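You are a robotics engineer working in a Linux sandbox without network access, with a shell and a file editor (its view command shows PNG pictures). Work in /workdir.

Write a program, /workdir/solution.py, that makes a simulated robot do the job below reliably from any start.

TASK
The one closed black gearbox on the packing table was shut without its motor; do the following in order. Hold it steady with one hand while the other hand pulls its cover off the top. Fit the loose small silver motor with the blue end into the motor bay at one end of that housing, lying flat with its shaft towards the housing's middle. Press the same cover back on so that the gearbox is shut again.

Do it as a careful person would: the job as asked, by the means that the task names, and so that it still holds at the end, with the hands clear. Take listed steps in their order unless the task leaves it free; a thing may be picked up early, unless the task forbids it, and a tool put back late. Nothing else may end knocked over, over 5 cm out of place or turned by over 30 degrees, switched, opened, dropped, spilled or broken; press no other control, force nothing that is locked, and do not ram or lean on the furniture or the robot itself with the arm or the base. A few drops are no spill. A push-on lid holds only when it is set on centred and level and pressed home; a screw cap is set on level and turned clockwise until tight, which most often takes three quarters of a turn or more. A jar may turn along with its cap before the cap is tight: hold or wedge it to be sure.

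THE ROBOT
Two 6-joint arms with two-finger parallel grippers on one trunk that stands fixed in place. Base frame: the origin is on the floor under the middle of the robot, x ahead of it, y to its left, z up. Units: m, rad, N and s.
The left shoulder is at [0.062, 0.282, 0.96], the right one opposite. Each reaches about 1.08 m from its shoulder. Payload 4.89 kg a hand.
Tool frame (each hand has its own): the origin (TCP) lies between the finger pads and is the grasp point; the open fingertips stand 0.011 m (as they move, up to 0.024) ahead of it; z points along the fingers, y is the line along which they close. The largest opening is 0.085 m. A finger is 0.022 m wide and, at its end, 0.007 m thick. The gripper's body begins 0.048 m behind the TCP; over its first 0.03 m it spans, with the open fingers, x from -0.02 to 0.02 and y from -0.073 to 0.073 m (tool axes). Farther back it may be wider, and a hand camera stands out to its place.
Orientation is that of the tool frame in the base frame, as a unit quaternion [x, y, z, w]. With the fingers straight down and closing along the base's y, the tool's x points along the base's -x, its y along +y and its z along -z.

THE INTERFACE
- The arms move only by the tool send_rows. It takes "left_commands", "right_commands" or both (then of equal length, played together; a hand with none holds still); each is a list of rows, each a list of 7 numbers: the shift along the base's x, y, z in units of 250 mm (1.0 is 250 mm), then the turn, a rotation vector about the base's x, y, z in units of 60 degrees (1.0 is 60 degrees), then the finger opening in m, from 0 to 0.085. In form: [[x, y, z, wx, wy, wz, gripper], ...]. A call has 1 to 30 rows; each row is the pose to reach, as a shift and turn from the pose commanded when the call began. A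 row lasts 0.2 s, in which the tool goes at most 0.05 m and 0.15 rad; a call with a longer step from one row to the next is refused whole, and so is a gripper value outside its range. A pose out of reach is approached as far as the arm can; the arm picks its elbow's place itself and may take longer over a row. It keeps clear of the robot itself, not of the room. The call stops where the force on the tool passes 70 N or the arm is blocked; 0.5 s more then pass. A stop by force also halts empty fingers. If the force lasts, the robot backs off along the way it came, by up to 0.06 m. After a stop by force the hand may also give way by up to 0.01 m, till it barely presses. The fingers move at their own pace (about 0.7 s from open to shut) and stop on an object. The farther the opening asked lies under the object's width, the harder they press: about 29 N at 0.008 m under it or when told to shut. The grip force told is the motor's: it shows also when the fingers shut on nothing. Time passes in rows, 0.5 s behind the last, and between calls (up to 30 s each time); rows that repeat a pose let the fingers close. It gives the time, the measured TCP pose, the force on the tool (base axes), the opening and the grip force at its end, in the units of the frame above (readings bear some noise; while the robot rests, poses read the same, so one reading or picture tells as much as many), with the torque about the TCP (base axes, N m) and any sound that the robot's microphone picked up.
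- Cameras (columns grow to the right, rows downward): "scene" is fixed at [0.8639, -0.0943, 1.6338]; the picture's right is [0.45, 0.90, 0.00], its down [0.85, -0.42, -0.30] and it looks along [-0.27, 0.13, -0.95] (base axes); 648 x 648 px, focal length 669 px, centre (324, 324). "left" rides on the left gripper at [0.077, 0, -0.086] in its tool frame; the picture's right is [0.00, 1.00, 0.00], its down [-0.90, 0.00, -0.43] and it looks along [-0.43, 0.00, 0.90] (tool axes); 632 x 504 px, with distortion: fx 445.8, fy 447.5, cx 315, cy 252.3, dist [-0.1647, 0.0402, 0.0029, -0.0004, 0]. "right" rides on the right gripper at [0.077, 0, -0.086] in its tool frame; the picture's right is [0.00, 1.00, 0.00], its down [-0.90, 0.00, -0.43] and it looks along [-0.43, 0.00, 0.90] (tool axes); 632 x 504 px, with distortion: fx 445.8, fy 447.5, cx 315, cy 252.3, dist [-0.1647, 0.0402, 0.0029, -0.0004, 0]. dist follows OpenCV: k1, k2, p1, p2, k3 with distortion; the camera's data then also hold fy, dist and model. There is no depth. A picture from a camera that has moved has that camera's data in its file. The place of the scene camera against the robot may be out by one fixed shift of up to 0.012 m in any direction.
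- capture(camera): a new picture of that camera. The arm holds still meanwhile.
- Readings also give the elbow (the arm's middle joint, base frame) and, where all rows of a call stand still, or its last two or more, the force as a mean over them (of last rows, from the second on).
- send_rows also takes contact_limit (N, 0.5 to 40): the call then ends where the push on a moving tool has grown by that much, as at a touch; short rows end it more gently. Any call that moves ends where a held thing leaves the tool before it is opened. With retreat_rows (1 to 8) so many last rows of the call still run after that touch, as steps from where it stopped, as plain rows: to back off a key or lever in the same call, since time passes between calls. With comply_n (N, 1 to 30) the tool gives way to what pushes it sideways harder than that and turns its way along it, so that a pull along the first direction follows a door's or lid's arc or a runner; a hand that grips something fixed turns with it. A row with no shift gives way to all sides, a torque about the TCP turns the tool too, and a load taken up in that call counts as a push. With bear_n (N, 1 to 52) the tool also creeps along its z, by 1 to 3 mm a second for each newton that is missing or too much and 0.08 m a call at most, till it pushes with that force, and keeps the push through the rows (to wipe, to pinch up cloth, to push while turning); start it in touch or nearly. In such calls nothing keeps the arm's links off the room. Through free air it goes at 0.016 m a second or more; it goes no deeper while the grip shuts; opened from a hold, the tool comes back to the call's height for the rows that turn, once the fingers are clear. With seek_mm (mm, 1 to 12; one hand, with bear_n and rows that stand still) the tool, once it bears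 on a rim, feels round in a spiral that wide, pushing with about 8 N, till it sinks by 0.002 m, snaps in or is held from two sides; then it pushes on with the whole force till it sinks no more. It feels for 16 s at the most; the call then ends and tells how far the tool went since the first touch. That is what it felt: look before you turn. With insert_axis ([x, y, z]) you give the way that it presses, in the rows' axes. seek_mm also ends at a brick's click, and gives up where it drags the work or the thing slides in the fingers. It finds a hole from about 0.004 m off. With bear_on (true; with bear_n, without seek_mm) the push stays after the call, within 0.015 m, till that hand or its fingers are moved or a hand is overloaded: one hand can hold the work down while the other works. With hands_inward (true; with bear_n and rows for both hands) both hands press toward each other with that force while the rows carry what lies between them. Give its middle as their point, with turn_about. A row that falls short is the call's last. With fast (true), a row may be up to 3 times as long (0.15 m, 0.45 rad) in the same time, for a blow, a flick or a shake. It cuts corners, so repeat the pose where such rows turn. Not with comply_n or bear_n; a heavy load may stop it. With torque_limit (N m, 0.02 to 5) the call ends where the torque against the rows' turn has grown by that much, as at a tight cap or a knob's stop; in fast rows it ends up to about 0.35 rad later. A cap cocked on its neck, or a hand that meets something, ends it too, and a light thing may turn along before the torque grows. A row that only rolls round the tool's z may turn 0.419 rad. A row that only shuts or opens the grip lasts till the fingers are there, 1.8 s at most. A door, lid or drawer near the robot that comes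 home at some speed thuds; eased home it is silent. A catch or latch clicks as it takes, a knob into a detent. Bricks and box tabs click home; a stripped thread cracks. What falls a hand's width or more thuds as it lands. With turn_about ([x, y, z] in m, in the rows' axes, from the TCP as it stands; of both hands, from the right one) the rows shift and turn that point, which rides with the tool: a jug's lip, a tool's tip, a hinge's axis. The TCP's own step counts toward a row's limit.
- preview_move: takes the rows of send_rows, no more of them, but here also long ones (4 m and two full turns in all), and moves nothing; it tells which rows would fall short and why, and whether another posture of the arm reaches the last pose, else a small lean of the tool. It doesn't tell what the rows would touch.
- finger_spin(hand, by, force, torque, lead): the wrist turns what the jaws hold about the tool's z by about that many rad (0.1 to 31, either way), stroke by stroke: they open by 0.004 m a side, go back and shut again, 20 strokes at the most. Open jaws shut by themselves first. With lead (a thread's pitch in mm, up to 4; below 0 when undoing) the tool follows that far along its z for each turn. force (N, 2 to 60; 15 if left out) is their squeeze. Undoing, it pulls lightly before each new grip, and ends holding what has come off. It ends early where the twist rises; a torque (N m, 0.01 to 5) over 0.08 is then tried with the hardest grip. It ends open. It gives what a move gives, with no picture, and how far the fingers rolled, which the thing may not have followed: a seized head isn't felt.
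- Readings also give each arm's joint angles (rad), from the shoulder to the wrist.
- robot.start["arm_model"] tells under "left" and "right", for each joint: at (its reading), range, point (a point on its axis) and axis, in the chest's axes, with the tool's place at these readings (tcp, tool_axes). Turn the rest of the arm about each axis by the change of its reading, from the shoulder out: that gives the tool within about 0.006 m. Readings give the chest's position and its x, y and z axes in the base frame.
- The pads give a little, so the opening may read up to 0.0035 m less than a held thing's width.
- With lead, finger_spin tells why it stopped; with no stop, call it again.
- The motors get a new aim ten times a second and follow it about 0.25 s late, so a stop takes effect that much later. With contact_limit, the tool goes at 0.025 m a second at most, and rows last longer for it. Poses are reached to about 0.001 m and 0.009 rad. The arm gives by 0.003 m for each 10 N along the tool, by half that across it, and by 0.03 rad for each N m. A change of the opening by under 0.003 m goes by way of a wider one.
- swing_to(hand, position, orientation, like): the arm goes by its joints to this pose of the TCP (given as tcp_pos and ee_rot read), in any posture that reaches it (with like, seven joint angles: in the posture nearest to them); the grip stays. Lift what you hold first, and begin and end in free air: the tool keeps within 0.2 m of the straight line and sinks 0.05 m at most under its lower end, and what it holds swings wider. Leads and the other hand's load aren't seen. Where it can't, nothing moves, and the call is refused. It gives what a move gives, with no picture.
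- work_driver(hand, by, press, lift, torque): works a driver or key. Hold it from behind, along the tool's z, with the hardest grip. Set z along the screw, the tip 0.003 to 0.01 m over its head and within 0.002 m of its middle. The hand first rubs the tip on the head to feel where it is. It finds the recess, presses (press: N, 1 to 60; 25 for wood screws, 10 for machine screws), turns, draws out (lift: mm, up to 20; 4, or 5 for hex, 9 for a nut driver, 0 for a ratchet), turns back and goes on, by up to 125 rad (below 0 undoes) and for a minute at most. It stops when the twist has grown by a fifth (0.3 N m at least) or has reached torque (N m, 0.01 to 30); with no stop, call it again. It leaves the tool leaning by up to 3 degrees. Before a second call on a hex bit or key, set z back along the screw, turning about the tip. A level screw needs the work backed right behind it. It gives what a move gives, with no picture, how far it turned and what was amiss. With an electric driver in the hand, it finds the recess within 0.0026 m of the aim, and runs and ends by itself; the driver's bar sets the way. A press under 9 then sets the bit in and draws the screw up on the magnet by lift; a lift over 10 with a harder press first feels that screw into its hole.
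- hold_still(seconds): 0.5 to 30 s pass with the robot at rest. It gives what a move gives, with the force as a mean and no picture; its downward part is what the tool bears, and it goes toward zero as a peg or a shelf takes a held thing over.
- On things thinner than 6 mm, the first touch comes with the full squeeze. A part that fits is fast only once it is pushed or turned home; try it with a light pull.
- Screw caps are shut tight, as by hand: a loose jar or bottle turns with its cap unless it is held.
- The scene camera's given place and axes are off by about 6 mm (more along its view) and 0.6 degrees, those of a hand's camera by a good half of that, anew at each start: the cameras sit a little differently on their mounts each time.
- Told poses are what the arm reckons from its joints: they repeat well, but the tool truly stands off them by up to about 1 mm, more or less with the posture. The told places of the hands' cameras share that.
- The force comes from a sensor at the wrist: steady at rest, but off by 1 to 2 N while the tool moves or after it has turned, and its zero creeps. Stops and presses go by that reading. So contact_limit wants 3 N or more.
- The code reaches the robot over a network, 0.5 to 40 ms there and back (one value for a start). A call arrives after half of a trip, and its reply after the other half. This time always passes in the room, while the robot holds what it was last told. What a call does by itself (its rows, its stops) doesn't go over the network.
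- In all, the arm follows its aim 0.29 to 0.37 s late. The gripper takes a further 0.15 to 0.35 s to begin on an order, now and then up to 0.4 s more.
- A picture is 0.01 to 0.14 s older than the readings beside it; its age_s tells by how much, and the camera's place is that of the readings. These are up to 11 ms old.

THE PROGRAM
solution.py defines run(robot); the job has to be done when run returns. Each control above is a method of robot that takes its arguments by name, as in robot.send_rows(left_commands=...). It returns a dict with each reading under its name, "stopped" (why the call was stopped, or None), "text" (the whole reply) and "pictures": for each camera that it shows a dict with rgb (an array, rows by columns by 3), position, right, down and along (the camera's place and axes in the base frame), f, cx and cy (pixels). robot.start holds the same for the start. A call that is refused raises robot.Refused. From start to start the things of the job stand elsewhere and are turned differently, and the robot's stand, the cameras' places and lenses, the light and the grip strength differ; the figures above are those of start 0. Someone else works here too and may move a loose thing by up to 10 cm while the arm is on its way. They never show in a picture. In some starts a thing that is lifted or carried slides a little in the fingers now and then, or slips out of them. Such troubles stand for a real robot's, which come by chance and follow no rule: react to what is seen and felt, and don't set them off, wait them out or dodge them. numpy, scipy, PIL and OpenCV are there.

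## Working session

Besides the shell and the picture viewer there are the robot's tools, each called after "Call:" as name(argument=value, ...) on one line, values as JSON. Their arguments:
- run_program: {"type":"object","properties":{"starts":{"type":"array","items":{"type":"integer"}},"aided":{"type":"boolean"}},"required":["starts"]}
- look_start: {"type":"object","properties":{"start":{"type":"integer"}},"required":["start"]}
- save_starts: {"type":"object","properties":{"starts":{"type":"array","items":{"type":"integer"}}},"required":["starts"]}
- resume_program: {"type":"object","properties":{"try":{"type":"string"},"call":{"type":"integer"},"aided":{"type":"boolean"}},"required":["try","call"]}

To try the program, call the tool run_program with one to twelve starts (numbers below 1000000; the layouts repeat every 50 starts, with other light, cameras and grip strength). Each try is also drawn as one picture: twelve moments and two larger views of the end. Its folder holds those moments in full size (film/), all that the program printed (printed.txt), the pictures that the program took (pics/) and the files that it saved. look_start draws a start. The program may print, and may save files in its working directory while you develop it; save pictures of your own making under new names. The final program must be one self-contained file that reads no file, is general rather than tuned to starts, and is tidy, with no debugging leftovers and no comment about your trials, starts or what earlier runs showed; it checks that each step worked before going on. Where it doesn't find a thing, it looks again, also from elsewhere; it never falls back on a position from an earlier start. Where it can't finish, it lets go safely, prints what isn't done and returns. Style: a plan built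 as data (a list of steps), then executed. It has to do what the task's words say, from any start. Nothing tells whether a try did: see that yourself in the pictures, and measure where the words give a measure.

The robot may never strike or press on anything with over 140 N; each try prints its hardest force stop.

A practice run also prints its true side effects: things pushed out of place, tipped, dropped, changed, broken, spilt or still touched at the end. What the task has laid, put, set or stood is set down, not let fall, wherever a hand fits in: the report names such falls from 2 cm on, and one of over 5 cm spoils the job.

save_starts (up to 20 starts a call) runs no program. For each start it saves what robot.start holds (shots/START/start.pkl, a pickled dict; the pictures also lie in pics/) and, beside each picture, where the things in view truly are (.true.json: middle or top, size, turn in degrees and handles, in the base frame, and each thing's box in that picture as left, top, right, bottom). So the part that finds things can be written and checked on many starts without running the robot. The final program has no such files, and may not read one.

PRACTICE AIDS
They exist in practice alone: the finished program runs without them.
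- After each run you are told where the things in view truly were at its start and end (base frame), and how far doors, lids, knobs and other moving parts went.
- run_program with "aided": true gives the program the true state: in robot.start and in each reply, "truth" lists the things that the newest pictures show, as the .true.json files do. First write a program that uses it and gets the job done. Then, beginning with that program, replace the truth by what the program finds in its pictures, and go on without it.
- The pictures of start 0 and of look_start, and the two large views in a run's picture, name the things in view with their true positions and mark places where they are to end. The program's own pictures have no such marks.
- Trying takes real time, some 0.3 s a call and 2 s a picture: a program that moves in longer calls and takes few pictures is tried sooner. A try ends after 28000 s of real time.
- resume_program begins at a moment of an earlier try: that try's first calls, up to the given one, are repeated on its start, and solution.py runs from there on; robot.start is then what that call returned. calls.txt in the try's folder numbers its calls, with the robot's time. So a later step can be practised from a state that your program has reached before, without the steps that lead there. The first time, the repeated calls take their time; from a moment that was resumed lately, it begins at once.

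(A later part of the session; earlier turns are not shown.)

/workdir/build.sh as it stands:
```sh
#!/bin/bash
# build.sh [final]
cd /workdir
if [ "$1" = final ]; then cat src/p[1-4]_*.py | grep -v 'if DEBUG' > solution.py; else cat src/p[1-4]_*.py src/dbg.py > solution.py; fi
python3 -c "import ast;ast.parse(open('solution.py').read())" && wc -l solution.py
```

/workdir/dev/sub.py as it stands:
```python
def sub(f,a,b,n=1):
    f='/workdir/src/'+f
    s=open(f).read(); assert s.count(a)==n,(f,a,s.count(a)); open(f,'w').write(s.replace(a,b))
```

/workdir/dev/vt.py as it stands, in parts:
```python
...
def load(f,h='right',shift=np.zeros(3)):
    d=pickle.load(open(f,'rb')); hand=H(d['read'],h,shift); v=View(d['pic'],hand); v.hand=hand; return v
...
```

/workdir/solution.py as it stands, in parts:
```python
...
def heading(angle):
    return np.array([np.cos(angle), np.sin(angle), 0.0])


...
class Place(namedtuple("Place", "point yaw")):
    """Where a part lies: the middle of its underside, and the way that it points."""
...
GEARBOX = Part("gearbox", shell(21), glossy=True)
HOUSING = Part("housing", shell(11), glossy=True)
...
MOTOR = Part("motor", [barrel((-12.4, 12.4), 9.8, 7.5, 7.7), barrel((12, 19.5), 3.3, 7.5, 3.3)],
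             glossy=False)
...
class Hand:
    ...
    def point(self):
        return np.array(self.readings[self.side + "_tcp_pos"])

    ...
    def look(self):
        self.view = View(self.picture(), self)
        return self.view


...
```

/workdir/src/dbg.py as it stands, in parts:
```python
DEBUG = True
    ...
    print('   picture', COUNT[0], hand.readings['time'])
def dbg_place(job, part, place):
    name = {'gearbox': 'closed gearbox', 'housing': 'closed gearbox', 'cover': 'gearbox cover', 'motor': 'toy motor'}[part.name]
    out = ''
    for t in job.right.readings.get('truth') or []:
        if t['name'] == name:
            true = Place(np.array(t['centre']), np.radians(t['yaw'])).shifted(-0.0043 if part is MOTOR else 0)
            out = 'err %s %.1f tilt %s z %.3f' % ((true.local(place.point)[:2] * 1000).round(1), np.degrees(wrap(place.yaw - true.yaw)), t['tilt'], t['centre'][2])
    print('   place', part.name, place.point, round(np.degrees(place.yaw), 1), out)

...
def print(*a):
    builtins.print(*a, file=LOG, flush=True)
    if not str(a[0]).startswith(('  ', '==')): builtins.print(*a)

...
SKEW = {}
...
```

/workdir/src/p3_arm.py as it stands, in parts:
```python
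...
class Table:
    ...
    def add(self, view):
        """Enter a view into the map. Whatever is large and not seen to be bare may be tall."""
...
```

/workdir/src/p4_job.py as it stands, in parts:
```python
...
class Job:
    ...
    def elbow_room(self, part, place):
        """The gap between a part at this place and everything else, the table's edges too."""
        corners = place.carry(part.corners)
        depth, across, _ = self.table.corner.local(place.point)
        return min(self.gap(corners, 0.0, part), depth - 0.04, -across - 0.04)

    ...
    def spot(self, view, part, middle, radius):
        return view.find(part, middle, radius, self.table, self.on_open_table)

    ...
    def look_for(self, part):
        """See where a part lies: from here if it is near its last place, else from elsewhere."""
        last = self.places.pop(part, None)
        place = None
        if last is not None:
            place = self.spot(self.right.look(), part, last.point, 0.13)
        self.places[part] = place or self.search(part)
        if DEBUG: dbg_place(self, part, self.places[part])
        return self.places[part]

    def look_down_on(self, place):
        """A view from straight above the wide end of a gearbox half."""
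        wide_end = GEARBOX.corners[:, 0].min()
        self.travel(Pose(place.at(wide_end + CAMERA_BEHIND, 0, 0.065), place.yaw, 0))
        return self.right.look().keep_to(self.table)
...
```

Call:
run_program(starts=[2020,2071,2123,2175], aided=true)

```text
start 2020: the program ran to its end; ended at 322 s after 215 calls; force stops 0; side effects: none; picture: runs/029_start2020/film.png
truly, at the start (base frame, m): closed gearbox middle [0.862, -0.084, 0.765], turned 45.0 degrees; toy motor middle [0.714, 0.072, 0.768], turned 114.0 degrees; motor bay top [0.835, -0.111, 0.762], turned 45.0 degrees; second left spares cabinet drawer middle [0.931, 0.218, 0.935], slid to 0.0 (shut 0.0, open 0.125); third left spares cabinet drawer middle [0.931, 0.218, 0.862], slid to 0.0 (shut 0.0, open 0.125); bottom left spares cabinet drawer middle [0.931, 0.218, 0.789], slid to 0.0 (shut 0.0, open 0.125); gearbox cover middle [0.862, -0.084, 0.776], turned 45.0 degrees
truly, at the end (base frame, m): closed gearbox middle [0.865, -0.084, 0.765], turned 45.0 degrees; toy motor middle [0.838, -0.111, 0.77], turned 45.0 degrees; motor bay top [0.837, -0.112, 0.762], turned 45.0 degrees; gearbox cover middle [0.865, -0.084, 0.776], turned 45.0 degrees; toothed rack middle [1.04, 0.052, 0.775], turned -29.0 degrees; third third spares cabinet drawer middle [1.069, 0.081, 0.862], slid to 0.0 (shut 0.0, open 0.125); second second spares cabinet drawer middle [1.0, 0.15, 0.935], slid to 0.0 (shut 0.0, open 0.125); third second spares cabinet drawer middle [1.0, 0.15, 0.862], slid to 0.0 (shut 0.0, open 0.125); bottom third spares cabinet drawer middle [1.069, 0.081, 0.789], slid to 0.0 (shut 0.0, open 0.125); third right spares cabinet drawer middle [1.137, 0.013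, 0.862], slid to 0.0 (shut 0.0, open 0.125); toothed rack middle [1.068, 0.075, 0.775], turned -52.0 degrees; bottom second spares cabinet drawer middle [1.0, 0.15, 0.789], slid to 0.0 (shut 0.0, open 0.125); second left spares cabinet drawer middle [0.931, 0.218, 0.935], slid to 0.0 (shut 0.0, open 0.125); third left spares cabinet drawer middle [0.931, 0.218, 0.862], slid to 0.0 (shut 0.0, open 0.125); bottom right spares cabinet drawer middle [1.137, 0.013, 0.789], slid to 0.0 (shut 0.0, open 0.125); bottom left spares cabinet drawer middle [0.931, 0.218, 0.789], slid to 0.0 (shut 0.0, open 0.125)
truly, parts that move: second left spares cabinet drawer slides from 0 (shut) to 125 (open) mm: 0 at the start, 0 to 0 on the way, 0 at the end; third left spares cabinet drawer slides from 0 (shut) to 125 (open) mm: 0 at the start, 0 to 0 on the way, 0 at the end; bottom left spares cabinet drawer slides from 0 (shut) to 125 (open) mm: 0 at the start, 0 to 0 on the way, 0 at the end; second second spares cabinet drawer slides from 0 (shut) to 125 (open) mm: 0 at the start, 0 to 0 on the way, 0 at the end; third second spares cabinet drawer slides from 0 (shut) to 125 (open) mm: 0 at the start, 0 to 0 on the way, 0 at the end; bottom second spares cabinet drawer slides from 0 (shut) to 125 (open) mm: 0 at the start, 0 to 0 on the way, 0 at the end; third third spares cabinet drawer slides from 0 (shut) to 125 (open) mm: 0 at the start, 0 to 0 on the way, 0 at the end; bottom third spares cabinet drawer slides from 0 (shut) to 125 (open) mm: 0 at the start, 0 to 0 on the way, 0 at the end
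Could not seat the motor: the motor did not lie flat in the bay.
The motor is fitted and the gearbox is shut.

start 2071: the program ran to its end; ended at 300 s after 185 calls; force stops 0; side effects: none; picture: runs/029_start2071/film.png
truly, at the start (base frame, m): closed gearbox middle [0.803, -0.166, 0.765], turned 45.0 degrees; toy motor middle [0.635, -0.106, 0.768], turned -100.0 degrees; motor bay top [0.775, -0.194, 0.762], turned 45.0 degrees; top left spares cabinet drawer middle [0.861, 0.147, 1.008], slid to 0.0 (shut 0.0, open 0.125); second left spares cabinet drawer middle [0.861, 0.147, 0.935], slid to 0.0 (shut 0.0, open 0.125); top second spares cabinet drawer middle [0.929, 0.079, 1.008], slid to 0.0 (shut 0.0, open 0.125); third left spares cabinet drawer middle [0.861, 0.147, 0.862], slid to 0.0 (shut 0.0, open 0.125); second second spares cabinet drawer middle [0.929, 0.079, 0.935], slid to 0.0 (shut 0.0, open 0.125); bottom left spares cabinet drawer middle [0.861, 0.147, 0.789], slid to 0.0 (shut 0.0, open 0.125); third second spares cabinet drawer middle [0.929, 0.079, 0.862], slid to 0.0 (shut 0.0, open 0.125); gearbox cover middle [0.803, -0.166, 0.776], turned 45.0 degrees
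truly, at the end (base frame, m): closed gearbox middle [0.803, -0.164, 0.765], turned 45.0 degrees; toy motor middle [0.776, -0.191, 0.77], turned 44.0 degrees; motor bay top [0.776, -0.191, 0.762], turned 45.0 degrees; gearbox cover middle [0.803, -0.164, 0.776], turned 45.0 degrees; second third spares cabinet drawer middle [0.998, 0.01, 0.935], slid to 0.0 (shut 0.0, open 0.125); toothed rack middle [0.97, -0.02, 0.775], turned -29.0 degrees; third third spares cabinet drawer middle [0.998, 0.01, 0.862], slid to 0.0 (shut 0.0, open 0.125); second second spares cabinet drawer middle [0.929, 0.079, 0.935], slid to 0.0 (shut 0.0, open 0.125); third second spares cabinet drawer middle [0.929, 0.079, 0.862], slid to 0.0 (shut 0.0, open 0.125); top second spares cabinet drawer middle [0.929, 0.079, 1.008], slid to 0.0 (shut 0.0, open 0.125); third right spares cabinet drawer middle [1.067, -0.058, 0.862], slid to 0.0 (shut 0.0, open 0.125); bottom third spares cabinet drawer middle [0.998, 0.01, 0.789], slid to 0.0 (shut 0.0, open 0.125); toothed rack middle [0.997, 0.004, 0.775], turned -52.0 degrees; bottom second spares cabinet drawer middle [0.929, 0.079, 0.789], slid to 0.0 (shut 0.0, open 0.125); bottom right spares cabinet drawer middle [1.067, -0.058, 0.789], slid to 0.0 (shut 0.0, open 0.125); second left spares cabinet drawer middle [0.861, 0.147, 0.935], slid to 0.0 (shut 0.0, open 0.125)
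truly, parts that move: top left spares cabinet drawer slides from 0 (shut) to 125 (open) mm: 0 at the start, 0 to 0 on the way, 0 at the end; second left spares cabinet drawer slides from 0 (shut) to 125 (open) mm: 0 at the start, 0 to 0 on the way, 0 at the end; top second spares cabinet drawer slides from 0 (shut) to 125 (open) mm: 0 at the start, 0 to 0 on the way, 0 at the end; third left spares cabinet drawer slides from 0 (shut) to 125 (open) mm: 0 at the start, 0 to 0 on the way, 0 at the end; second second spares cabinet drawer slides from 0 (shut) to 125 (open) mm: 0 at the start, 0 to 0 on the way, 0 at the end; bottom left spares cabinet drawer slides from 0 (shut) to 125 (open) mm: 0 at the start, 0 to 0 on the way, 0 at the end; third second spares cabinet drawer slides from 0 (shut) to 125 (open) mm: 0 at the start, 0 to 0 on the way, 0 at the end; bottom second spares cabinet drawer slides from 0 (shut) to 125 (open) mm: 0 at the start, 0 to 0 on the way, 0 at the end
Could not put the motor into its bay: the motor does not go down into the bay.
The motor is fitted and the gearbox is shut.

start 2123: the program ran to its end; ended at 307 s after 205 calls; force stops 0; side effects: none; picture: runs/029_start2123/film.png
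truly, at the start (base frame, m): closed gearbox middle [0.892, -0.114, 0.765], turned 45.0 degrees; toy motor middle [0.925, -0.008, 0.768], turned -139.0 degrees; motor bay top [0.864, -0.141, 0.762], turned 45.0 degrees; top left spares cabinet drawer middle [0.896, 0.253, 1.008], slid to 0.0 (shut 0.0, open 0.125); second left spares cabinet drawer middle [0.896, 0.253, 0.935], slid to 0.0 (shut 0.0, open 0.125); top second spares cabinet drawer middle [0.965, 0.185, 1.008], slid to 0.0 (shut 0.0, open 0.125); third left spares cabinet drawer middle [0.896, 0.253, 0.862], slid to 0.0 (shut 0.0, open 0.125); gearbox cover middle [0.892, -0.114, 0.776], turned 45.0 degrees; second second spares cabinet drawer middle [0.965, 0.185, 0.935], slid to 0.0 (shut 0.0, open 0.125); bottom left spares cabinet drawer middle [0.896, 0.253, 0.789], slid to 0.0 (shut 0.0, open 0.125); third second spares cabinet drawer middle [0.965, 0.185, 0.862], slid to 0.0 (shut 0.0, open 0.125); top third spares cabinet drawer middle [1.033, 0.116, 1.008], slid to 0.0 (shut 0.0, open 0.125); second third spares cabinet drawer middle [1.033, 0.116, 0.935], slid to 0.0 (shut 0.0, open 0.125); bottom second spares cabinet drawer middle [0.965, 0.185, 0.789], slid to 0.0 (shut 0.0, open 0.125)
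truly, at the end (base frame, m): closed gearbox middle [0.895, -0.113, 0.765], turned 45.0 degrees; toy motor middle [0.868, -0.139, 0.77], turned 45.0 degrees; motor bay top [0.867, -0.14, 0.762], turned 45.0 degrees; gearbox cover middle [0.895, -0.113, 0.776], turned 45.0 degrees; second right spares cabinet drawer middle [1.102, 0.048, 0.935], slid to 0.0 (shut 0.0, open 0.125); third right spares cabinet drawer middle [1.102, 0.048, 0.862], slid to 0.0 (shut 0.0, open 0.125); second third spares cabinet drawer middle [1.033, 0.116, 0.935], slid to 0.0 (shut 0.0, open 0.125); toothed rack middle [1.005, 0.087, 0.775], turned -29.0 degrees; third third spares cabinet drawer middle [1.033, 0.116, 0.862], slid to 0.0 (shut 0.0, open 0.125); top right spares cabinet drawer middle [1.102, 0.048, 1.008], slid to 0.0 (shut 0.0, open 0.125); top third spares cabinet drawer middle [1.033, 0.116, 1.008], slid to 0.0 (shut 0.0, open 0.125); bottom right spares cabinet drawer middle [1.102, 0.048, 0.789], slid to 0.0 (shut 0.0, open 0.125); bottom third spares cabinet drawer middle [1.033, 0.116, 0.789], slid to 0.0 (shut 0.0, open 0.125); toothed rack middle [1.033, 0.11, 0.775], turned -52.0 degrees; second second spares cabinet drawer middle [0.965, 0.185, 0.935], slid to 0.0 (shut 0.0, open 0.125); third second spares cabinet drawer middle [0.965, 0.185, 0.862], slid to 0.0 (shut 0.0, open 0.125)
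truly, parts that move: top left spares cabinet drawer slides from 0 (shut) to 125 (open) mm: 0 at the start, 0 to 0 on the way, 0 at the end; second left spares cabinet drawer slides from 0 (shut) to 125 (open) mm: 0 at the start, 0 to 0 on the way, 0 at the end; top second spares cabinet drawer slides from 0 (shut) to 125 (open) mm: 0 at the start, 0 to 0 on the way, 0 at the end; third left spares cabinet drawer slides from 0 (shut) to 125 (open) mm: 0 at the start, 0 to 0 on the way, 0 at the end; second second spares cabinet drawer slides from 0 (shut) to 125 (open) mm: 0 at the start, 0 to 0 on the way, 0 at the end; bottom left spares cabinet drawer slides from 0 (shut) to 125 (open) mm: 0 at the start, 0 to 0 on the way, 0 at the end; third second spares cabinet drawer slides from 0 (shut) to 125 (open) mm: 0 at the start, 0 to 0 on the way, 0 at the end; top third spares cabinet drawer slides from 0 (shut) to 125 (open) mm: 0 at the start, 0 to 0 on the way, 0 at the end
Could not put the motor into its bay: the motor does not go down into the bay.
The motor is fitted and the gearbox is shut.

start 2175: the program ran to its end; ended at 297 s after 202 calls; force stops 0; side effects: none; picture: runs/029_start2175/film.png
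truly, at the start (base frame, m): closed gearbox middle [0.812, -0.105, 0.765], turned 45.0 degrees; toy motor middle [0.678, 0.087, 0.768], turned 140.0 degrees; motor bay top [0.784, -0.132, 0.762], turned 45.0 degrees; top left spares cabinet drawer middle [0.896, 0.183, 1.008], slid to 0.0 (shut 0.0, open 0.125); second left spares cabinet drawer middle [0.896, 0.183, 0.935], slid to 0.0 (shut 0.0, open 0.125); third left spares cabinet drawer middle [0.896, 0.183, 0.862], slid to 0.0 (shut 0.0, open 0.125); top second spares cabinet drawer middle [0.965, 0.114, 1.008], slid to 0.0 (shut 0.0, open 0.125); bottom left spares cabinet drawer middle [0.896, 0.183, 0.789], slid to 0.0 (shut 0.0, open 0.125); second second spares cabinet drawer middle [0.965, 0.114, 0.935], slid to 0.0 (shut 0.0, open 0.125); third second spares cabinet drawer middle [0.965, 0.114, 0.862], slid to 0.0 (shut 0.0, open 0.125); bottom second spares cabinet drawer middle [0.965, 0.114, 0.789], slid to 0.0 (shut 0.0, open 0.125); gearbox cover middle [0.812, -0.105, 0.776], turned 45.0 degrees; top third spares cabinet drawer middle [1.033, 0.046, 1.008], slid to 0.0 (shut 0.0, open 0.125); second third spares cabinet drawer middle [1.033, 0.046, 0.935], slid to 0.0 (shut 0.0, open 0.125); third third spares cabinet drawer middle [1.033, 0.046, 0.862], slid to 0.0 (shut 0.0, open 0.125)
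truly, at the end (base frame, m): closed gearbox middle [0.815, -0.102, 0.765], turned 45.0 degrees; toy motor middle [0.788, -0.129, 0.77], turned 45.0 degrees; motor bay top [0.788, -0.13, 0.762], turned 45.0 degrees; gearbox cover middle [0.815, -0.102, 0.776], turned 46.0 degrees; second second spares cabinet drawer middle [0.965, 0.114, 0.935], slid to 0.0 (shut 0.0, open 0.125); second third spares cabinet drawer middle [1.033, 0.046, 0.935], slid to 0.0 (shut 0.0, open 0.125); toothed rack middle [1.005, 0.016, 0.775], turned -29.0 degrees; third second spares cabinet drawer middle [0.965, 0.114, 0.862], slid to 0.0 (shut 0.0, open 0.125); third third spares cabinet drawer middle [1.033, 0.046, 0.862], slid to 0.0 (shut 0.0, open 0.125); top second spares cabinet drawer middle [0.965, 0.114, 1.008], slid to 0.0 (shut 0.0, open 0.125); top third spares cabinet drawer middle [1.033, 0.046, 1.008], slid to 0.0 (shut 0.0, open 0.125); bottom second spares cabinet drawer middle [0.965, 0.114, 0.789], slid to 0.0 (shut 0.0, open 0.125); bottom third spares cabinet drawer middle [1.033, 0.046, 0.789], slid to 0.0 (shut 0.0, open 0.125); second left spares cabinet drawer middle [0.896, 0.183, 0.935], slid to 0.0 (shut 0.0, open 0.125); toothed rack middle [1.033, 0.039, 0.775], turned -52.0 degrees; second right spares cabinet drawer middle [1.102, -0.023, 0.935], slid to 0.0 (shut 0.0, open 0.125)
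truly, parts that move: top left spares cabinet drawer slides from 0 (shut) to 125 (open) mm: 0 at the start, 0 to 0 on the way, 0 at the end; second left spares cabinet drawer slides from 0 (shut) to 125 (open) mm: 0 at the start, 0 to 0 on the way, 0 at the end; third left spares cabinet drawer slides from 0 (shut) to 125 (open) mm: 0 at the start, 0 to 0 on the way, 0 at the end; top second spares cabinet drawer slides from 0 (shut) to 125 (open) mm: 0 at the start, 0 to 0 on the way, 0 at the end; bottom left spares cabinet drawer slides from 0 (shut) to 125 (open) mm: 0 at the start, 0 to 0 on the way, 0 at the end; second second spares cabinet drawer slides from 0 (shut) to 125 (open) mm: 0 at the start, 0 to 0 on the way, 0 at the end; third second spares cabinet drawer slides from 0 (shut) to 125 (open) mm: 0 at the start, 0 to 0 on the way, 0 at the end; bottom second spares cabinet drawer slides from 0 (shut) to 125 (open) mm: 0 at the start, 0 to 0 on the way, 0 at the end
Could not seat the motor: the motor did not lie flat in the bay.
The motor is fitted and the gearbox is shut.
```

```bash
cd /workdir && for d in runs/029_*; do echo "# $d"; grep -h 'SKEW\|held \|rim\|motor top\|press .*\[\|tug\|^Could\|grasp motor\|down motor' $d/log.txt | cut -c1-110; done
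```

```text
# runs/029_start2020
   SKEW motor -9.2 1.6 0.4
   grasp motor [0.    0.    0.002 0.006 0.008 0.04 ] 0.0198 err [-0.0005  0.0001  0.0002]
   rim 0.012699999999999982 [-0.0437  0.      0.0364] 0.0198
   motor top 0.022799999999999987
   motor top 0.02260000000000001
   grasp motor [ 0.     0.    -0.002  0.01   0.011  0.04 ] 0.0198 err [-0.0001  0.      0.    ]
   down motor 0.5
Could not seat the motor: the motor did not lie flat in the bay.
   grasp motor [0.    0.    0.002 0.006 0.008 0.04 ] 0.0198 err [-0.0002 -0.0004  0.0002]
   rim 0.01119999999999994 [-0.0433 -0.0001  0.0349] 0.0198
   motor top 0.01699999999999996
   SKEW cover -8.1 -0.1 1.2
   held [ 1.1  0.2 -2.6 -8.4 -0.2] 1.0
   press 0.5 [0.7 0.4 0.1] [-1.9 -4.3 14.2]
   tug 5.0 [ 0.9 -0.2 -4.8]
# runs/029_start2071
   SKEW motor 12.6 -3.6 1.6
   grasp motor [0.    0.    0.002 0.006 0.008 0.04 ] 0.0196 err [-0.0005  0.0003 -0.0002]
   rim 0.01929999999999992 [-0.0435 -0.0001  0.043 ] 0.0196
Could not put the motor into its bay: the motor does not go down into the bay.
   down motor 4.8
   grasp motor [0.    0.    0.002 0.006 0.008 0.04 ] 0.0196 err [-0.0002 -0.0002  0.    ]
   rim 0.011099999999999936 [-0.0442  0.0001  0.0348] 0.0192
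   motor top 0.01709999999999995
   SKEW cover 10.0 4.4 1.0
   held [-5.6 -0.1 -2.2  9.9  0.1] 1.0
   press 0.5 [ 0.6 -0.3 -0.5] [-2.2 -2.6 11.2]
   tug 6.6 [ 1.2 -1.3 -7.3]
# runs/029_start2123
   grasp motor [-3.142  0.349  0.     0.002  0.008  0.038] 0.0192 err [-0.0003  0.0002 -0.    ]
   down motor 0.3
   SKEW motor 12.8 -4.0 1.5
   grasp motor [0.    0.    0.002 0.006 0.008 0.04 ] 0.0196 err [ 0.0003 -0.0003 -0.0002]
   rim 0.01920000000000005 [-0.0427  0.0001  0.0429] 0.0192
Could not put the motor into its bay: the motor does not go down into the bay.
   down motor 4.7
   grasp motor [0.    0.    0.002 0.006 0.008 0.04 ] 0.0196 err [ 0.0002 -0.0002  0.0004]
   rim 0.011100000000000054 [-0.0435 -0.0003  0.0348] 0.0192
   motor top 0.017100000000000067
   SKEW cover 12.0 -4.1 1.0
   held [ 2.9  0.4 -4.2 12.   0.2] 1.0
   press 0.5 [ 0.6 -0.  -0.4] [-1.4 -3.2 11.9]
   tug 7.1 [ 2.3 -1.  -8.2]
# runs/029_start2175
   SKEW motor -10.1 0.9 0.3
   grasp motor [0.    0.    0.002 0.006 0.008 0.04 ] 0.0198 err [ 0.0001 -0.0002  0.0004]
   rim 0.013100000000000056 [-0.0429 -0.0007  0.0368] 0.0198
   motor top 0.022600000000000127
   motor top 0.02240000000000015
   grasp motor [ 0.     0.    -0.002  0.01   0.011  0.04 ] 0.0194 err [-0.0001 -0.0004  0.    ]
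   down motor 0.4
Could not seat the motor: the motor did not lie flat in the bay.
   grasp motor [0.    0.    0.002 0.006 0.008 0.04 ] 0.0198 err [-0.0002  0.0004 -0.0001]
   rim 0.011100000000000054 [-0.0435 -0.0004  0.0348] 0.0198
   motor top 0.01700000000000007
   SKEW cover 13.2 3.1 1.4
   held [-4.9 -0.3 -4.4 14.   0.2] 0.99
   press 0.5 [ 0.4 -0.4 -1.2] [ 0.1 -3.6 12.2]
   tug 7.5 [ 3.6 -1.  -6.7]
```

```bash
cd /workdir && cat > dev/jumps.py <<'EOF'
import sys,re,glob,numpy as np
for f in sorted(sum([glob.glob('/workdir/runs/%s_start*/log.txt'%r) for r in sys.argv[1:]],[])):
    last={}
    for l in open(f):
        m=re.match(r'\s+place (\w+) \[\s*([-\d.]+)\s+([-\d.]+)',l)
        if m:
            p=np.array([float(m[2]),float(m[3])]); n=m[1]
            if n in last and np.linalg.norm(p-last[n])>0.02: print(f.split('/')[-2],n,last[n],p)
            last[n]=p
        m=re.match(r'\s+grasp (\w+)',l)
        if m: last.pop(m[1],None)
EOF
python3 dev/jumps.py 019 021 022 023 024 025 026 027 028 029; ls runs/029_start2020 | grep -v pkl | head; cat runs/029_start2020/calls.txt | head -5
```

```text
calls.txt
film
film.png
log.txt
pics
printed.txt
solution.py
1 1.9 s send_rows
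2 3.8 s send_rows
3 5.2 s send_rows
4 5.2 s capture
5 7.7 s send_rows
```

```bash
cd /workdir && ls shots/0 shots/0/pics | head -20; cat > dev/jumps2.py <<'EOF'
import sys,re,glob,json,numpy as np
for f in sorted(sum([glob.glob('/workdir/runs/%s_start*/log.txt'%r) for r in sys.argv[1:]],[])):
    s=int(f.split('/')[-2].split('start')[1])%50
    T={}
    for j in glob.glob('/workdir/shots/%d/**/*.true.json'%s,recursive=True):
        d=json.load(open(j)); d=d if isinstance(d,list) else d.get('things',d)
        for t in d: T[t['name']]=t
    seen=set()
    for l in open(f):
        m=re.match(r'\s+place (\w+) \[\s*([-\d.]+)\s+([-\d.]+)',l)
        if m and m[1] in('gearbox','motor') and m[1] not in seen:
            seen.add(m[1]); t=T.get({'gearbox':'closed gearbox','motor':'toy motor'}[m[1]])
            p=np.array([float(m[2]),float(m[3])])
            if t is None: print(f,'no truth',m[1]); continue
            c=np.array(t.get('centre') or t.get('middle'))[:2]
            if np.linalg.norm(p-c)>0.015: print(f.split('/')[-2],m[1],c,p)
EOF
python3 dev/jumps2.py 019 021 022 023 024 025 026 027 028 029
```

```text
shots/0:
pics
start.pkl

shots/0/pics:
000_left.json
000_left.png
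000_left.true.json
000_right.json
000_right.png
000_right.true.json
000_scene.json
000_scene.png
000_scene.true.json
```

```bash
cd /workdir && python3 - <<'EOF'
import sys; sys.path.insert(0,'dev')
from sub import sub
sub('p4_job.py','''        """See where a part lies: from here if it is near its last place, else from elsewhere."""
        last = self.places.pop(part, None)
        place = None
        if last is not None:
            place = self.spot(self.right.look(), part, last.point, 0.13)
''','''        """See where a part lies: from here if it is near its last place, else from elsewhere.

        Other loose parts that show beside it are noted too.
        """
        last = self.places.pop(part, None)
        place = None
        if last is not None:
            view = self.right.look()
            place = self.spot(view, part, last.point, 0.13)
            for other in self.places.keys() - {HOUSING}:
                self.places[other] = self.spot(view, other, last.point, 0.13) or self.places[other]
                if DEBUG: dbg_place(self, other, self.places[other], 'other')
''')
sub('dbg.py','def dbg_place(job, part, place):','def dbg_place(job, part, place, tag="place"):')
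sub('dbg.py',"print('   place', part.name","print('   ' + tag, part.name")
EOF
cat >> src/dbg.py <<'EOF'

def dbg_mislead(job):
    rng = np.random.default_rng(int(job.table.corner.point[0] * 1e9) % 100000)
    for part in (GEARBOX, MOTOR):
        for _ in range(100):
            p = job.places[part]
            q = Place(p.point + rng.uniform(0.04, 0.1) * heading(rng.uniform(0, 7)), p.yaw + rng.uniform(-0.5, 0.5))
            if job.elbow_room(part, q) > 0.02: break
        job.places[part] = q
        print('   SKEW misled', part.name, p.point, q.point)
EOF
./build.sh && echo "PLAN.insert(4, Step('mislead', dbg_mislead))" >> solution.py
```

```text
1461 solution.py
```

Call:
run_program(starts=[3025,3076,3128,3180], aided=true)

```text
start 3025: the program ran to its end; ended at 249 s after 161 calls; force stops 0; side effects: none; picture: runs/030_start3025/film.png
truly, at the start (base frame, m): closed gearbox middle [0.812, -0.105, 0.765], turned 45.0 degrees; toy motor middle [0.678, 0.087, 0.768], turned 140.0 degrees; motor bay top [0.784, -0.132, 0.762], turned 45.0 degrees; top left spares cabinet drawer middle [0.896, 0.183, 1.008], slid to 0.0 (shut 0.0, open 0.125); second left spares cabinet drawer middle [0.896, 0.183, 0.935], slid to 0.0 (shut 0.0, open 0.125); third left spares cabinet drawer middle [0.896, 0.183, 0.862], slid to 0.0 (shut 0.0, open 0.125); bottom left spares cabinet drawer middle [0.896, 0.183, 0.789], slid to 0.0 (shut 0.0, open 0.125); top second spares cabinet drawer middle [0.965, 0.114, 1.008], slid to 0.0 (shut 0.0, open 0.125); second second spares cabinet drawer middle [0.965, 0.114, 0.935], slid to 0.0 (shut 0.0, open 0.125); third second spares cabinet drawer middle [0.965, 0.114, 0.862], slid to 0.0 (shut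 0.0, open 0.125); gearbox cover middle [0.812, -0.105, 0.776], turned 45.0 degrees; bottom second spares cabinet drawer middle [0.965, 0.114, 0.789], slid to 0.0 (shut 0.0, open 0.125); top third spares cabinet drawer middle [1.033, 0.046, 1.008], slid to 0.0 (shut 0.0, open 0.125); second third spares cabinet drawer middle [1.033, 0.046, 0.935], slid to 0.0 (shut 0.0, open 0.125); third third spares cabinet drawer middle [1.033, 0.046, 0.862], slid to 0.0 (shut 0.0, open 0.125)
truly, at the end (base frame, m): closed gearbox middle [0.814, -0.103, 0.765], turned 45.0 degrees; toy motor middle [0.787, -0.13, 0.77], turned 46.0 degrees; motor bay top [0.786, -0.131, 0.762], turned 45.0 degrees; gearbox cover middle [0.814, -0.103, 0.776], turned 45.0 degrees; second second spares cabinet drawer middle [0.965, 0.114, 0.935], slid to 0.0 (shut 0.0, open 0.125); second third spares cabinet drawer middle [1.033, 0.046, 0.935], slid to 0.0 (shut 0.0, open 0.125); toothed rack middle [1.005, 0.016, 0.775], turned -29.0 degrees; third second spares cabinet drawer middle [0.965, 0.114, 0.862], slid to 0.0 (shut 0.0, open 0.125); third third spares cabinet drawer middle [1.033, 0.046, 0.862], slid to 0.0 (shut 0.0, open 0.125); top second spares cabinet drawer middle [0.965, 0.114, 1.008], slid to 0.0 (shut 0.0, open 0.125); top third spares cabinet drawer middle [1.033, 0.046, 1.008], slid to 0.0 (shut 0.0, open 0.125); bottom second spares cabinet drawer middle [0.965, 0.114, 0.789], slid to 0.0 (shut 0.0, open 0.125); bottom third spares cabinet drawer middle [1.033, 0.046, 0.789], slid to 0.0 (shut 0.0, open 0.125); second left spares cabinet drawer middle [0.896, 0.183, 0.935], slid to 0.0 (shut 0.0, open 0.125); toothed rack middle [1.033, 0.039, 0.775], turned -52.0 degrees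; third left spares cabinet drawer middle [0.896, 0.183, 0.862], slid to 0.0 (shut 0.0, open 0.125)
truly, parts that move: top left spares cabinet drawer slides from 0 (shut) to 125 (open) mm: 0 at the start, 0 to 0 on the way, 0 at the end; second left spares cabinet drawer slides from 0 (shut) to 125 (open) mm: 0 at the start, 0 to 0 on the way, 0 at the end; third left spares cabinet drawer slides from 0 (shut) to 125 (open) mm: 0 at the start, 0 to 0 on the way, 0 at the end; bottom left spares cabinet drawer slides from 0 (shut) to 125 (open) mm: 0 at the start, 0 to 0 on the way, 0 at the end; top second spares cabinet drawer slides from 0 (shut) to 125 (open) mm: 0 at the start, 0 to 0 on the way, 0 at the end; second second spares cabinet drawer slides from 0 (shut) to 125 (open) mm: 0 at the start, 0 to 0 on the way, 0 at the end; third second spares cabinet drawer slides from 0 (shut) to 125 (open) mm: 0 at the start, 0 to 0 on the way, 0 at the end; bottom second spares cabinet drawer slides from 0 (shut) to 125 (open) mm: 0 at the start, 0 to 0 on the way, 0 at the end
The motor is fitted and the gearbox is shut.

start 3076: the program ran to its end; ended at 252 s after 156 calls; force stops 0; side effects: none; picture: runs/030_start3076/film.png
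truly, at the start (base frame, m): closed gearbox middle [0.849, -0.142, 0.765], turned 45.0 degrees; toy motor middle [0.706, 0.078, 0.768], turned 31.0 degrees; motor bay top [0.822, -0.169, 0.762], turned 45.0 degrees; top left spares cabinet drawer middle [0.896, 0.183, 1.008], slid to 0.0 (shut 0.0, open 0.125); second left spares cabinet drawer middle [0.896, 0.183, 0.935], slid to 0.0 (shut 0.0, open 0.125); third left spares cabinet drawer middle [0.896, 0.183, 0.862], slid to 0.0 (shut 0.0, open 0.125); top second spares cabinet drawer middle [0.965, 0.115, 1.008], slid to 0.0 (shut 0.0, open 0.125); bottom left spares cabinet drawer middle [0.896, 0.183, 0.789], slid to 0.0 (shut 0.0, open 0.125); second second spares cabinet drawer middle [0.965, 0.115, 0.935], slid to 0.0 (shut 0.0, open 0.125)
truly, at the end (base frame, m): closed gearbox middle [0.853, -0.139, 0.765], turned 45.0 degrees; toy motor middle [0.826, -0.165, 0.77], turned 45.0 degrees; motor bay top [0.826, -0.166, 0.762], turned 45.0 degrees; gearbox cover middle [0.853, -0.139, 0.776], turned 45.0 degrees; second third spares cabinet drawer middle [1.033, 0.046, 0.935], slid to 0.0 (shut 0.0, open 0.125); toothed rack middle [1.005, 0.016, 0.775], turned -29.0 degrees; third third spares cabinet drawer middle [1.033, 0.046, 0.862], slid to 0.0 (shut 0.0, open 0.125); top third spares cabinet drawer middle [1.033, 0.046, 1.008], slid to 0.0 (shut 0.0, open 0.125); second right spares cabinet drawer middle [1.102, -0.023, 0.935], slid to 0.0 (shut 0.0, open 0.125); second second spares cabinet drawer middle [0.965, 0.115, 0.935], slid to 0.0 (shut 0.0, open 0.125); third right spares cabinet drawer middle [1.102, -0.023, 0.862], slid to 0.0 (shut 0.0, open 0.125); third second spares cabinet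 drawer middle [0.965, 0.115, 0.862], slid to 0.0 (shut 0.0, open 0.125); top right spares cabinet drawer middle [1.102, -0.023, 1.008], slid to 0.0 (shut 0.0, open 0.125); top second spares cabinet drawer middle [0.965, 0.115, 1.008], slid to 0.0 (shut 0.0, open 0.125); bottom third spares cabinet drawer middle [1.033, 0.046, 0.789], slid to 0.0 (shut 0.0, open 0.125); toothed rack middle [1.033, 0.039, 0.775], turned -52.0 degrees
truly, parts that move: top left spares cabinet drawer slides from 0 (shut) to 125 (open) mm: 0 at the start, 0 to 0 on the way, 0 at the end; second left spares cabinet drawer slides from 0 (shut) to 125 (open) mm: 0 at the start, 0 to 0 on the way, 0 at the end; third left spares cabinet drawer slides from 0 (shut) to 125 (open) mm: 0 at the start, 0 to 0 on the way, 0 at the end; top second spares cabinet drawer slides from 0 (shut) to 125 (open) mm: 0 at the start, 0 to 0 on the way, 0 at the end; bottom left spares cabinet drawer slides from 0 (shut) to 125 (open) mm: 0 at the start, 0 to 0 on the way, 0 at the end; second second spares cabinet drawer slides from 0 (shut) to 125 (open) mm: 0 at the start, 0 to 0 on the way, 0 at the end; third second spares cabinet drawer slides from 0 (shut) to 125 (open) mm: 0 at the start, 0 to 0 on the way, 0 at the end; bottom second spares cabinet drawer slides from 0 (shut) to 125 (open) mm: 0 at the start, 0 to 0 on the way, 0 at the end
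The motor is fitted and the gearbox is shut.

start 3128: the program ran to its end; ended at 336 s after 211 calls; force stops 0; side effects: none; picture: runs/030_start3128/film.png
truly, at the start (base frame, m): closed gearbox middle [0.919, -0.141, 0.765], turned 45.0 degrees; toy motor middle [1.068, -0.095, 0.768], turned -22.0 degrees; motor bay top [0.892, -0.169, 0.762], turned 45.0 degrees; top left spares cabinet drawer middle [0.967, 0.183, 1.008], slid to 0.0 (shut 0.0, open 0.125); second left spares cabinet drawer middle [0.967, 0.183, 0.935], slid to 0.0 (shut 0.0, open 0.125); third left spares cabinet drawer middle [0.967, 0.183, 0.862], slid to 0.0 (shut 0.0, open 0.125); bottom left spares cabinet drawer middle [0.967, 0.183, 0.789], slid to 0.0 (shut 0.0, open 0.125)
truly, at the end (base frame, m): closed gearbox middle [0.922, -0.141, 0.765], turned 45.0 degrees; toy motor middle [0.895, -0.168, 0.77], turned 46.0 degrees; motor bay top [0.895, -0.169, 0.762], turned 45.0 degrees; gearbox cover middle [0.922, -0.141, 0.776], turned 45.0 degrees; second third spares cabinet drawer middle [1.104, 0.046, 0.935], slid to 0.0 (shut 0.0, open 0.125); toothed rack middle [1.076, 0.016, 0.775], turned -29.0 degrees; third third spares cabinet drawer middle [1.104, 0.046, 0.862], slid to 0.0 (shut 0.0, open 0.125); top third spares cabinet drawer middle [1.104, 0.046, 1.008], slid to 0.0 (shut 0.0, open 0.125); second second spares cabinet drawer middle [1.035, 0.115, 0.935], slid to 0.0 (shut 0.0, open 0.125); second right spares cabinet drawer middle [1.173, -0.023, 0.935], slid to 0.0 (shut 0.0, open 0.125); third second spares cabinet drawer middle [1.035, 0.115, 0.862], slid to 0.0 (shut 0.0, open 0.125); third right spares cabinet drawer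 middle [1.173, -0.023, 0.862], slid to 0.0 (shut 0.0, open 0.125); top second spares cabinet drawer middle [1.035, 0.115, 1.008], slid to 0.0 (shut 0.0, open 0.125); top right spares cabinet drawer middle [1.173, -0.023, 1.008], slid to 0.0 (shut 0.0, open 0.125); bottom third spares cabinet drawer middle [1.104, 0.046, 0.789], slid to 0.0 (shut 0.0, open 0.125); toothed rack middle [1.103, 0.039, 0.775], turned -52.0 degrees
truly, parts that move: top left spares cabinet drawer slides from 0 (shut) to 125 (open) mm: 0 at the start, 0 to 0 on the way, 0 at the end; second left spares cabinet drawer slides from 0 (shut) to 125 (open) mm: 0 at the start, 0 to 0 on the way, 0 at the end; third left spares cabinet drawer slides from 0 (shut) to 125 (open) mm: 0 at the start, 0 to 0 on the way, 0 at the end; bottom left spares cabinet drawer slides from 0 (shut) to 125 (open) mm: 0 at the start, 0 to 0 on the way, 0 at the end; second second spares cabinet drawer slides from 0 (shut) to 125 (open) mm: 0 at the start, 0 to 0 on the way, 0 at the end; top second spares cabinet drawer slides from 0 (shut) to 125 (open) mm: 0 at the start, 0 to 0 on the way, 0 at the end; third second spares cabinet drawer slides from 0 (shut) to 125 (open) mm: 0 at the start, 0 to 0 on the way, 0 at the end; bottom second spares cabinet drawer slides from 0 (shut) to 125 (open) mm: 0 at the start, 0 to 0 on the way, 0 at the end
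Could not bring the gearbox to the holding hand: the gearbox slipped out of the fingers.
Could not bring the gearbox to the holding hand: the gearbox slipped out of the fingers.
The motor is fitted and the gearbox is shut.

start 3180: the program ran to its end; ended at 281 s after 174 calls; force stops 0; side effects: none; picture: runs/030_start3180/film.png
truly, at the start (base frame, m): closed gearbox middle [0.764, -0.128, 0.765], turned 45.0 degrees; toy motor middle [0.819, -0.058, 0.768], turned -178.0 degrees; motor bay top [0.737, -0.155, 0.762], turned 45.0 degrees; top left spares cabinet drawer middle [0.825, 0.183, 1.008], slid to 0.0 (shut 0.0, open 0.125); second left spares cabinet drawer middle [0.825, 0.183, 0.935], slid to 0.0 (shut 0.0, open 0.125); top second spares cabinet drawer middle [0.894, 0.114, 1.008], slid to 0.0 (shut 0.0, open 0.125); third left spares cabinet drawer middle [0.825, 0.183, 0.862], slid to 0.0 (shut 0.0, open 0.125); second second spares cabinet drawer middle [0.894, 0.114, 0.935], slid to 0.0 (shut 0.0, open 0.125); gearbox cover middle [0.764, -0.128, 0.776], turned 45.0 degrees; third second spares cabinet drawer middle [0.894, 0.114, 0.862], slid to 0.0 (shut 0.0, open 0.125); bottom left spares cabinet drawer middle [0.825, 0.183, 0.789], slid to 0.0 (shut 0.0, open 0.125); top third spares cabinet drawer middle [0.963, 0.046, 1.008], slid to 0.0 (shut 0.0, open 0.125); second third spares cabinet drawer middle [0.963, 0.046, 0.935], slid to 0.0 (shut 0.0, open 0.125); bottom second spares cabinet drawer middle [0.894, 0.114, 0.789], slid to 0.0 (shut 0.0, open 0.125)
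truly, at the end (base frame, m): closed gearbox middle [0.769, -0.127, 0.765], turned 45.0 degrees; motor bay top [0.741, -0.154, 0.762], turned 45.0 degrees; gearbox cover middle [0.769, -0.127, 0.776], turned 45.0 degrees; second third spares cabinet drawer middle [0.963, 0.046, 0.935], slid to 0.0 (shut 0.0, open 0.125); toothed rack middle [0.934, 0.016, 0.775], turned -29.0 degrees; third third spares cabinet drawer middle [0.963, 0.046, 0.862], slid to 0.0 (shut 0.0, open 0.125); second second spares cabinet drawer middle [0.894, 0.114, 0.935], slid to 0.0 (shut 0.0, open 0.125); top third spares cabinet drawer middle [0.963, 0.046, 1.008], slid to 0.0 (shut 0.0, open 0.125); third second spares cabinet drawer middle [0.894, 0.114, 0.862], slid to 0.0 (shut 0.0, open 0.125); second right spares cabinet drawer middle [1.031, -0.023, 0.935], slid to 0.0 (shut 0.0, open 0.125); top second spares cabinet drawer middle [0.894, 0.114, 1.008], slid to 0.0 (shut 0.0, open 0.125); third right spares cabinet drawer middle [1.031, -0.023, 0.862], slid to 0.0 (shut 0.0, open 0.125); bottom third spares cabinet drawer middle [0.963, 0.046, 0.789], slid to 0.0 (shut 0.0, open 0.125); toothed rack middle [0.962, 0.039, 0.775], turned -52.0 degrees; bottom second spares cabinet drawer middle [0.894, 0.114, 0.789], slid to 0.0 (shut 0.0, open 0.125); bottom right spares cabinet drawer middle [1.031, -0.023, 0.789], slid to 0.0 (shut 0.0, open 0.125)
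truly, parts that move: top left spares cabinet drawer slides from 0 (shut) to 125 (open) mm: 0 at the start, 0 to 0 on the way, 0 at the end; second left spares cabinet drawer slides from 0 (shut) to 125 (open) mm: 0 at the start, 0 to 0 on the way, 0 at the end; top second spares cabinet drawer slides from 0 (shut) to 125 (open) mm: 0 at the start, 0 to 0 on the way, 0 at the end; third left spares cabinet drawer slides from 0 (shut) to 125 (open) mm: 0 at the start, 0 to 0 on the way, 0 at the end; second second spares cabinet drawer slides from 0 (shut) to 125 (open) mm: 0 at the start, 0 to 0 on the way, 0 at the end; third second spares cabinet drawer slides from 0 (shut) to 125 (open) mm: 0 at the start, 0 to 0 on the way, 0 at the end; bottom left spares cabinet drawer slides from 0 (shut) to 125 (open) mm: 0 at the start, 0 to 0 on the way, 0 at the end; top third spares cabinet drawer slides from 0 (shut) to 125 (open) mm: 0 at the start, 0 to 0 on the way, 0 at the end
The motor is fitted and the gearbox is shut.
```

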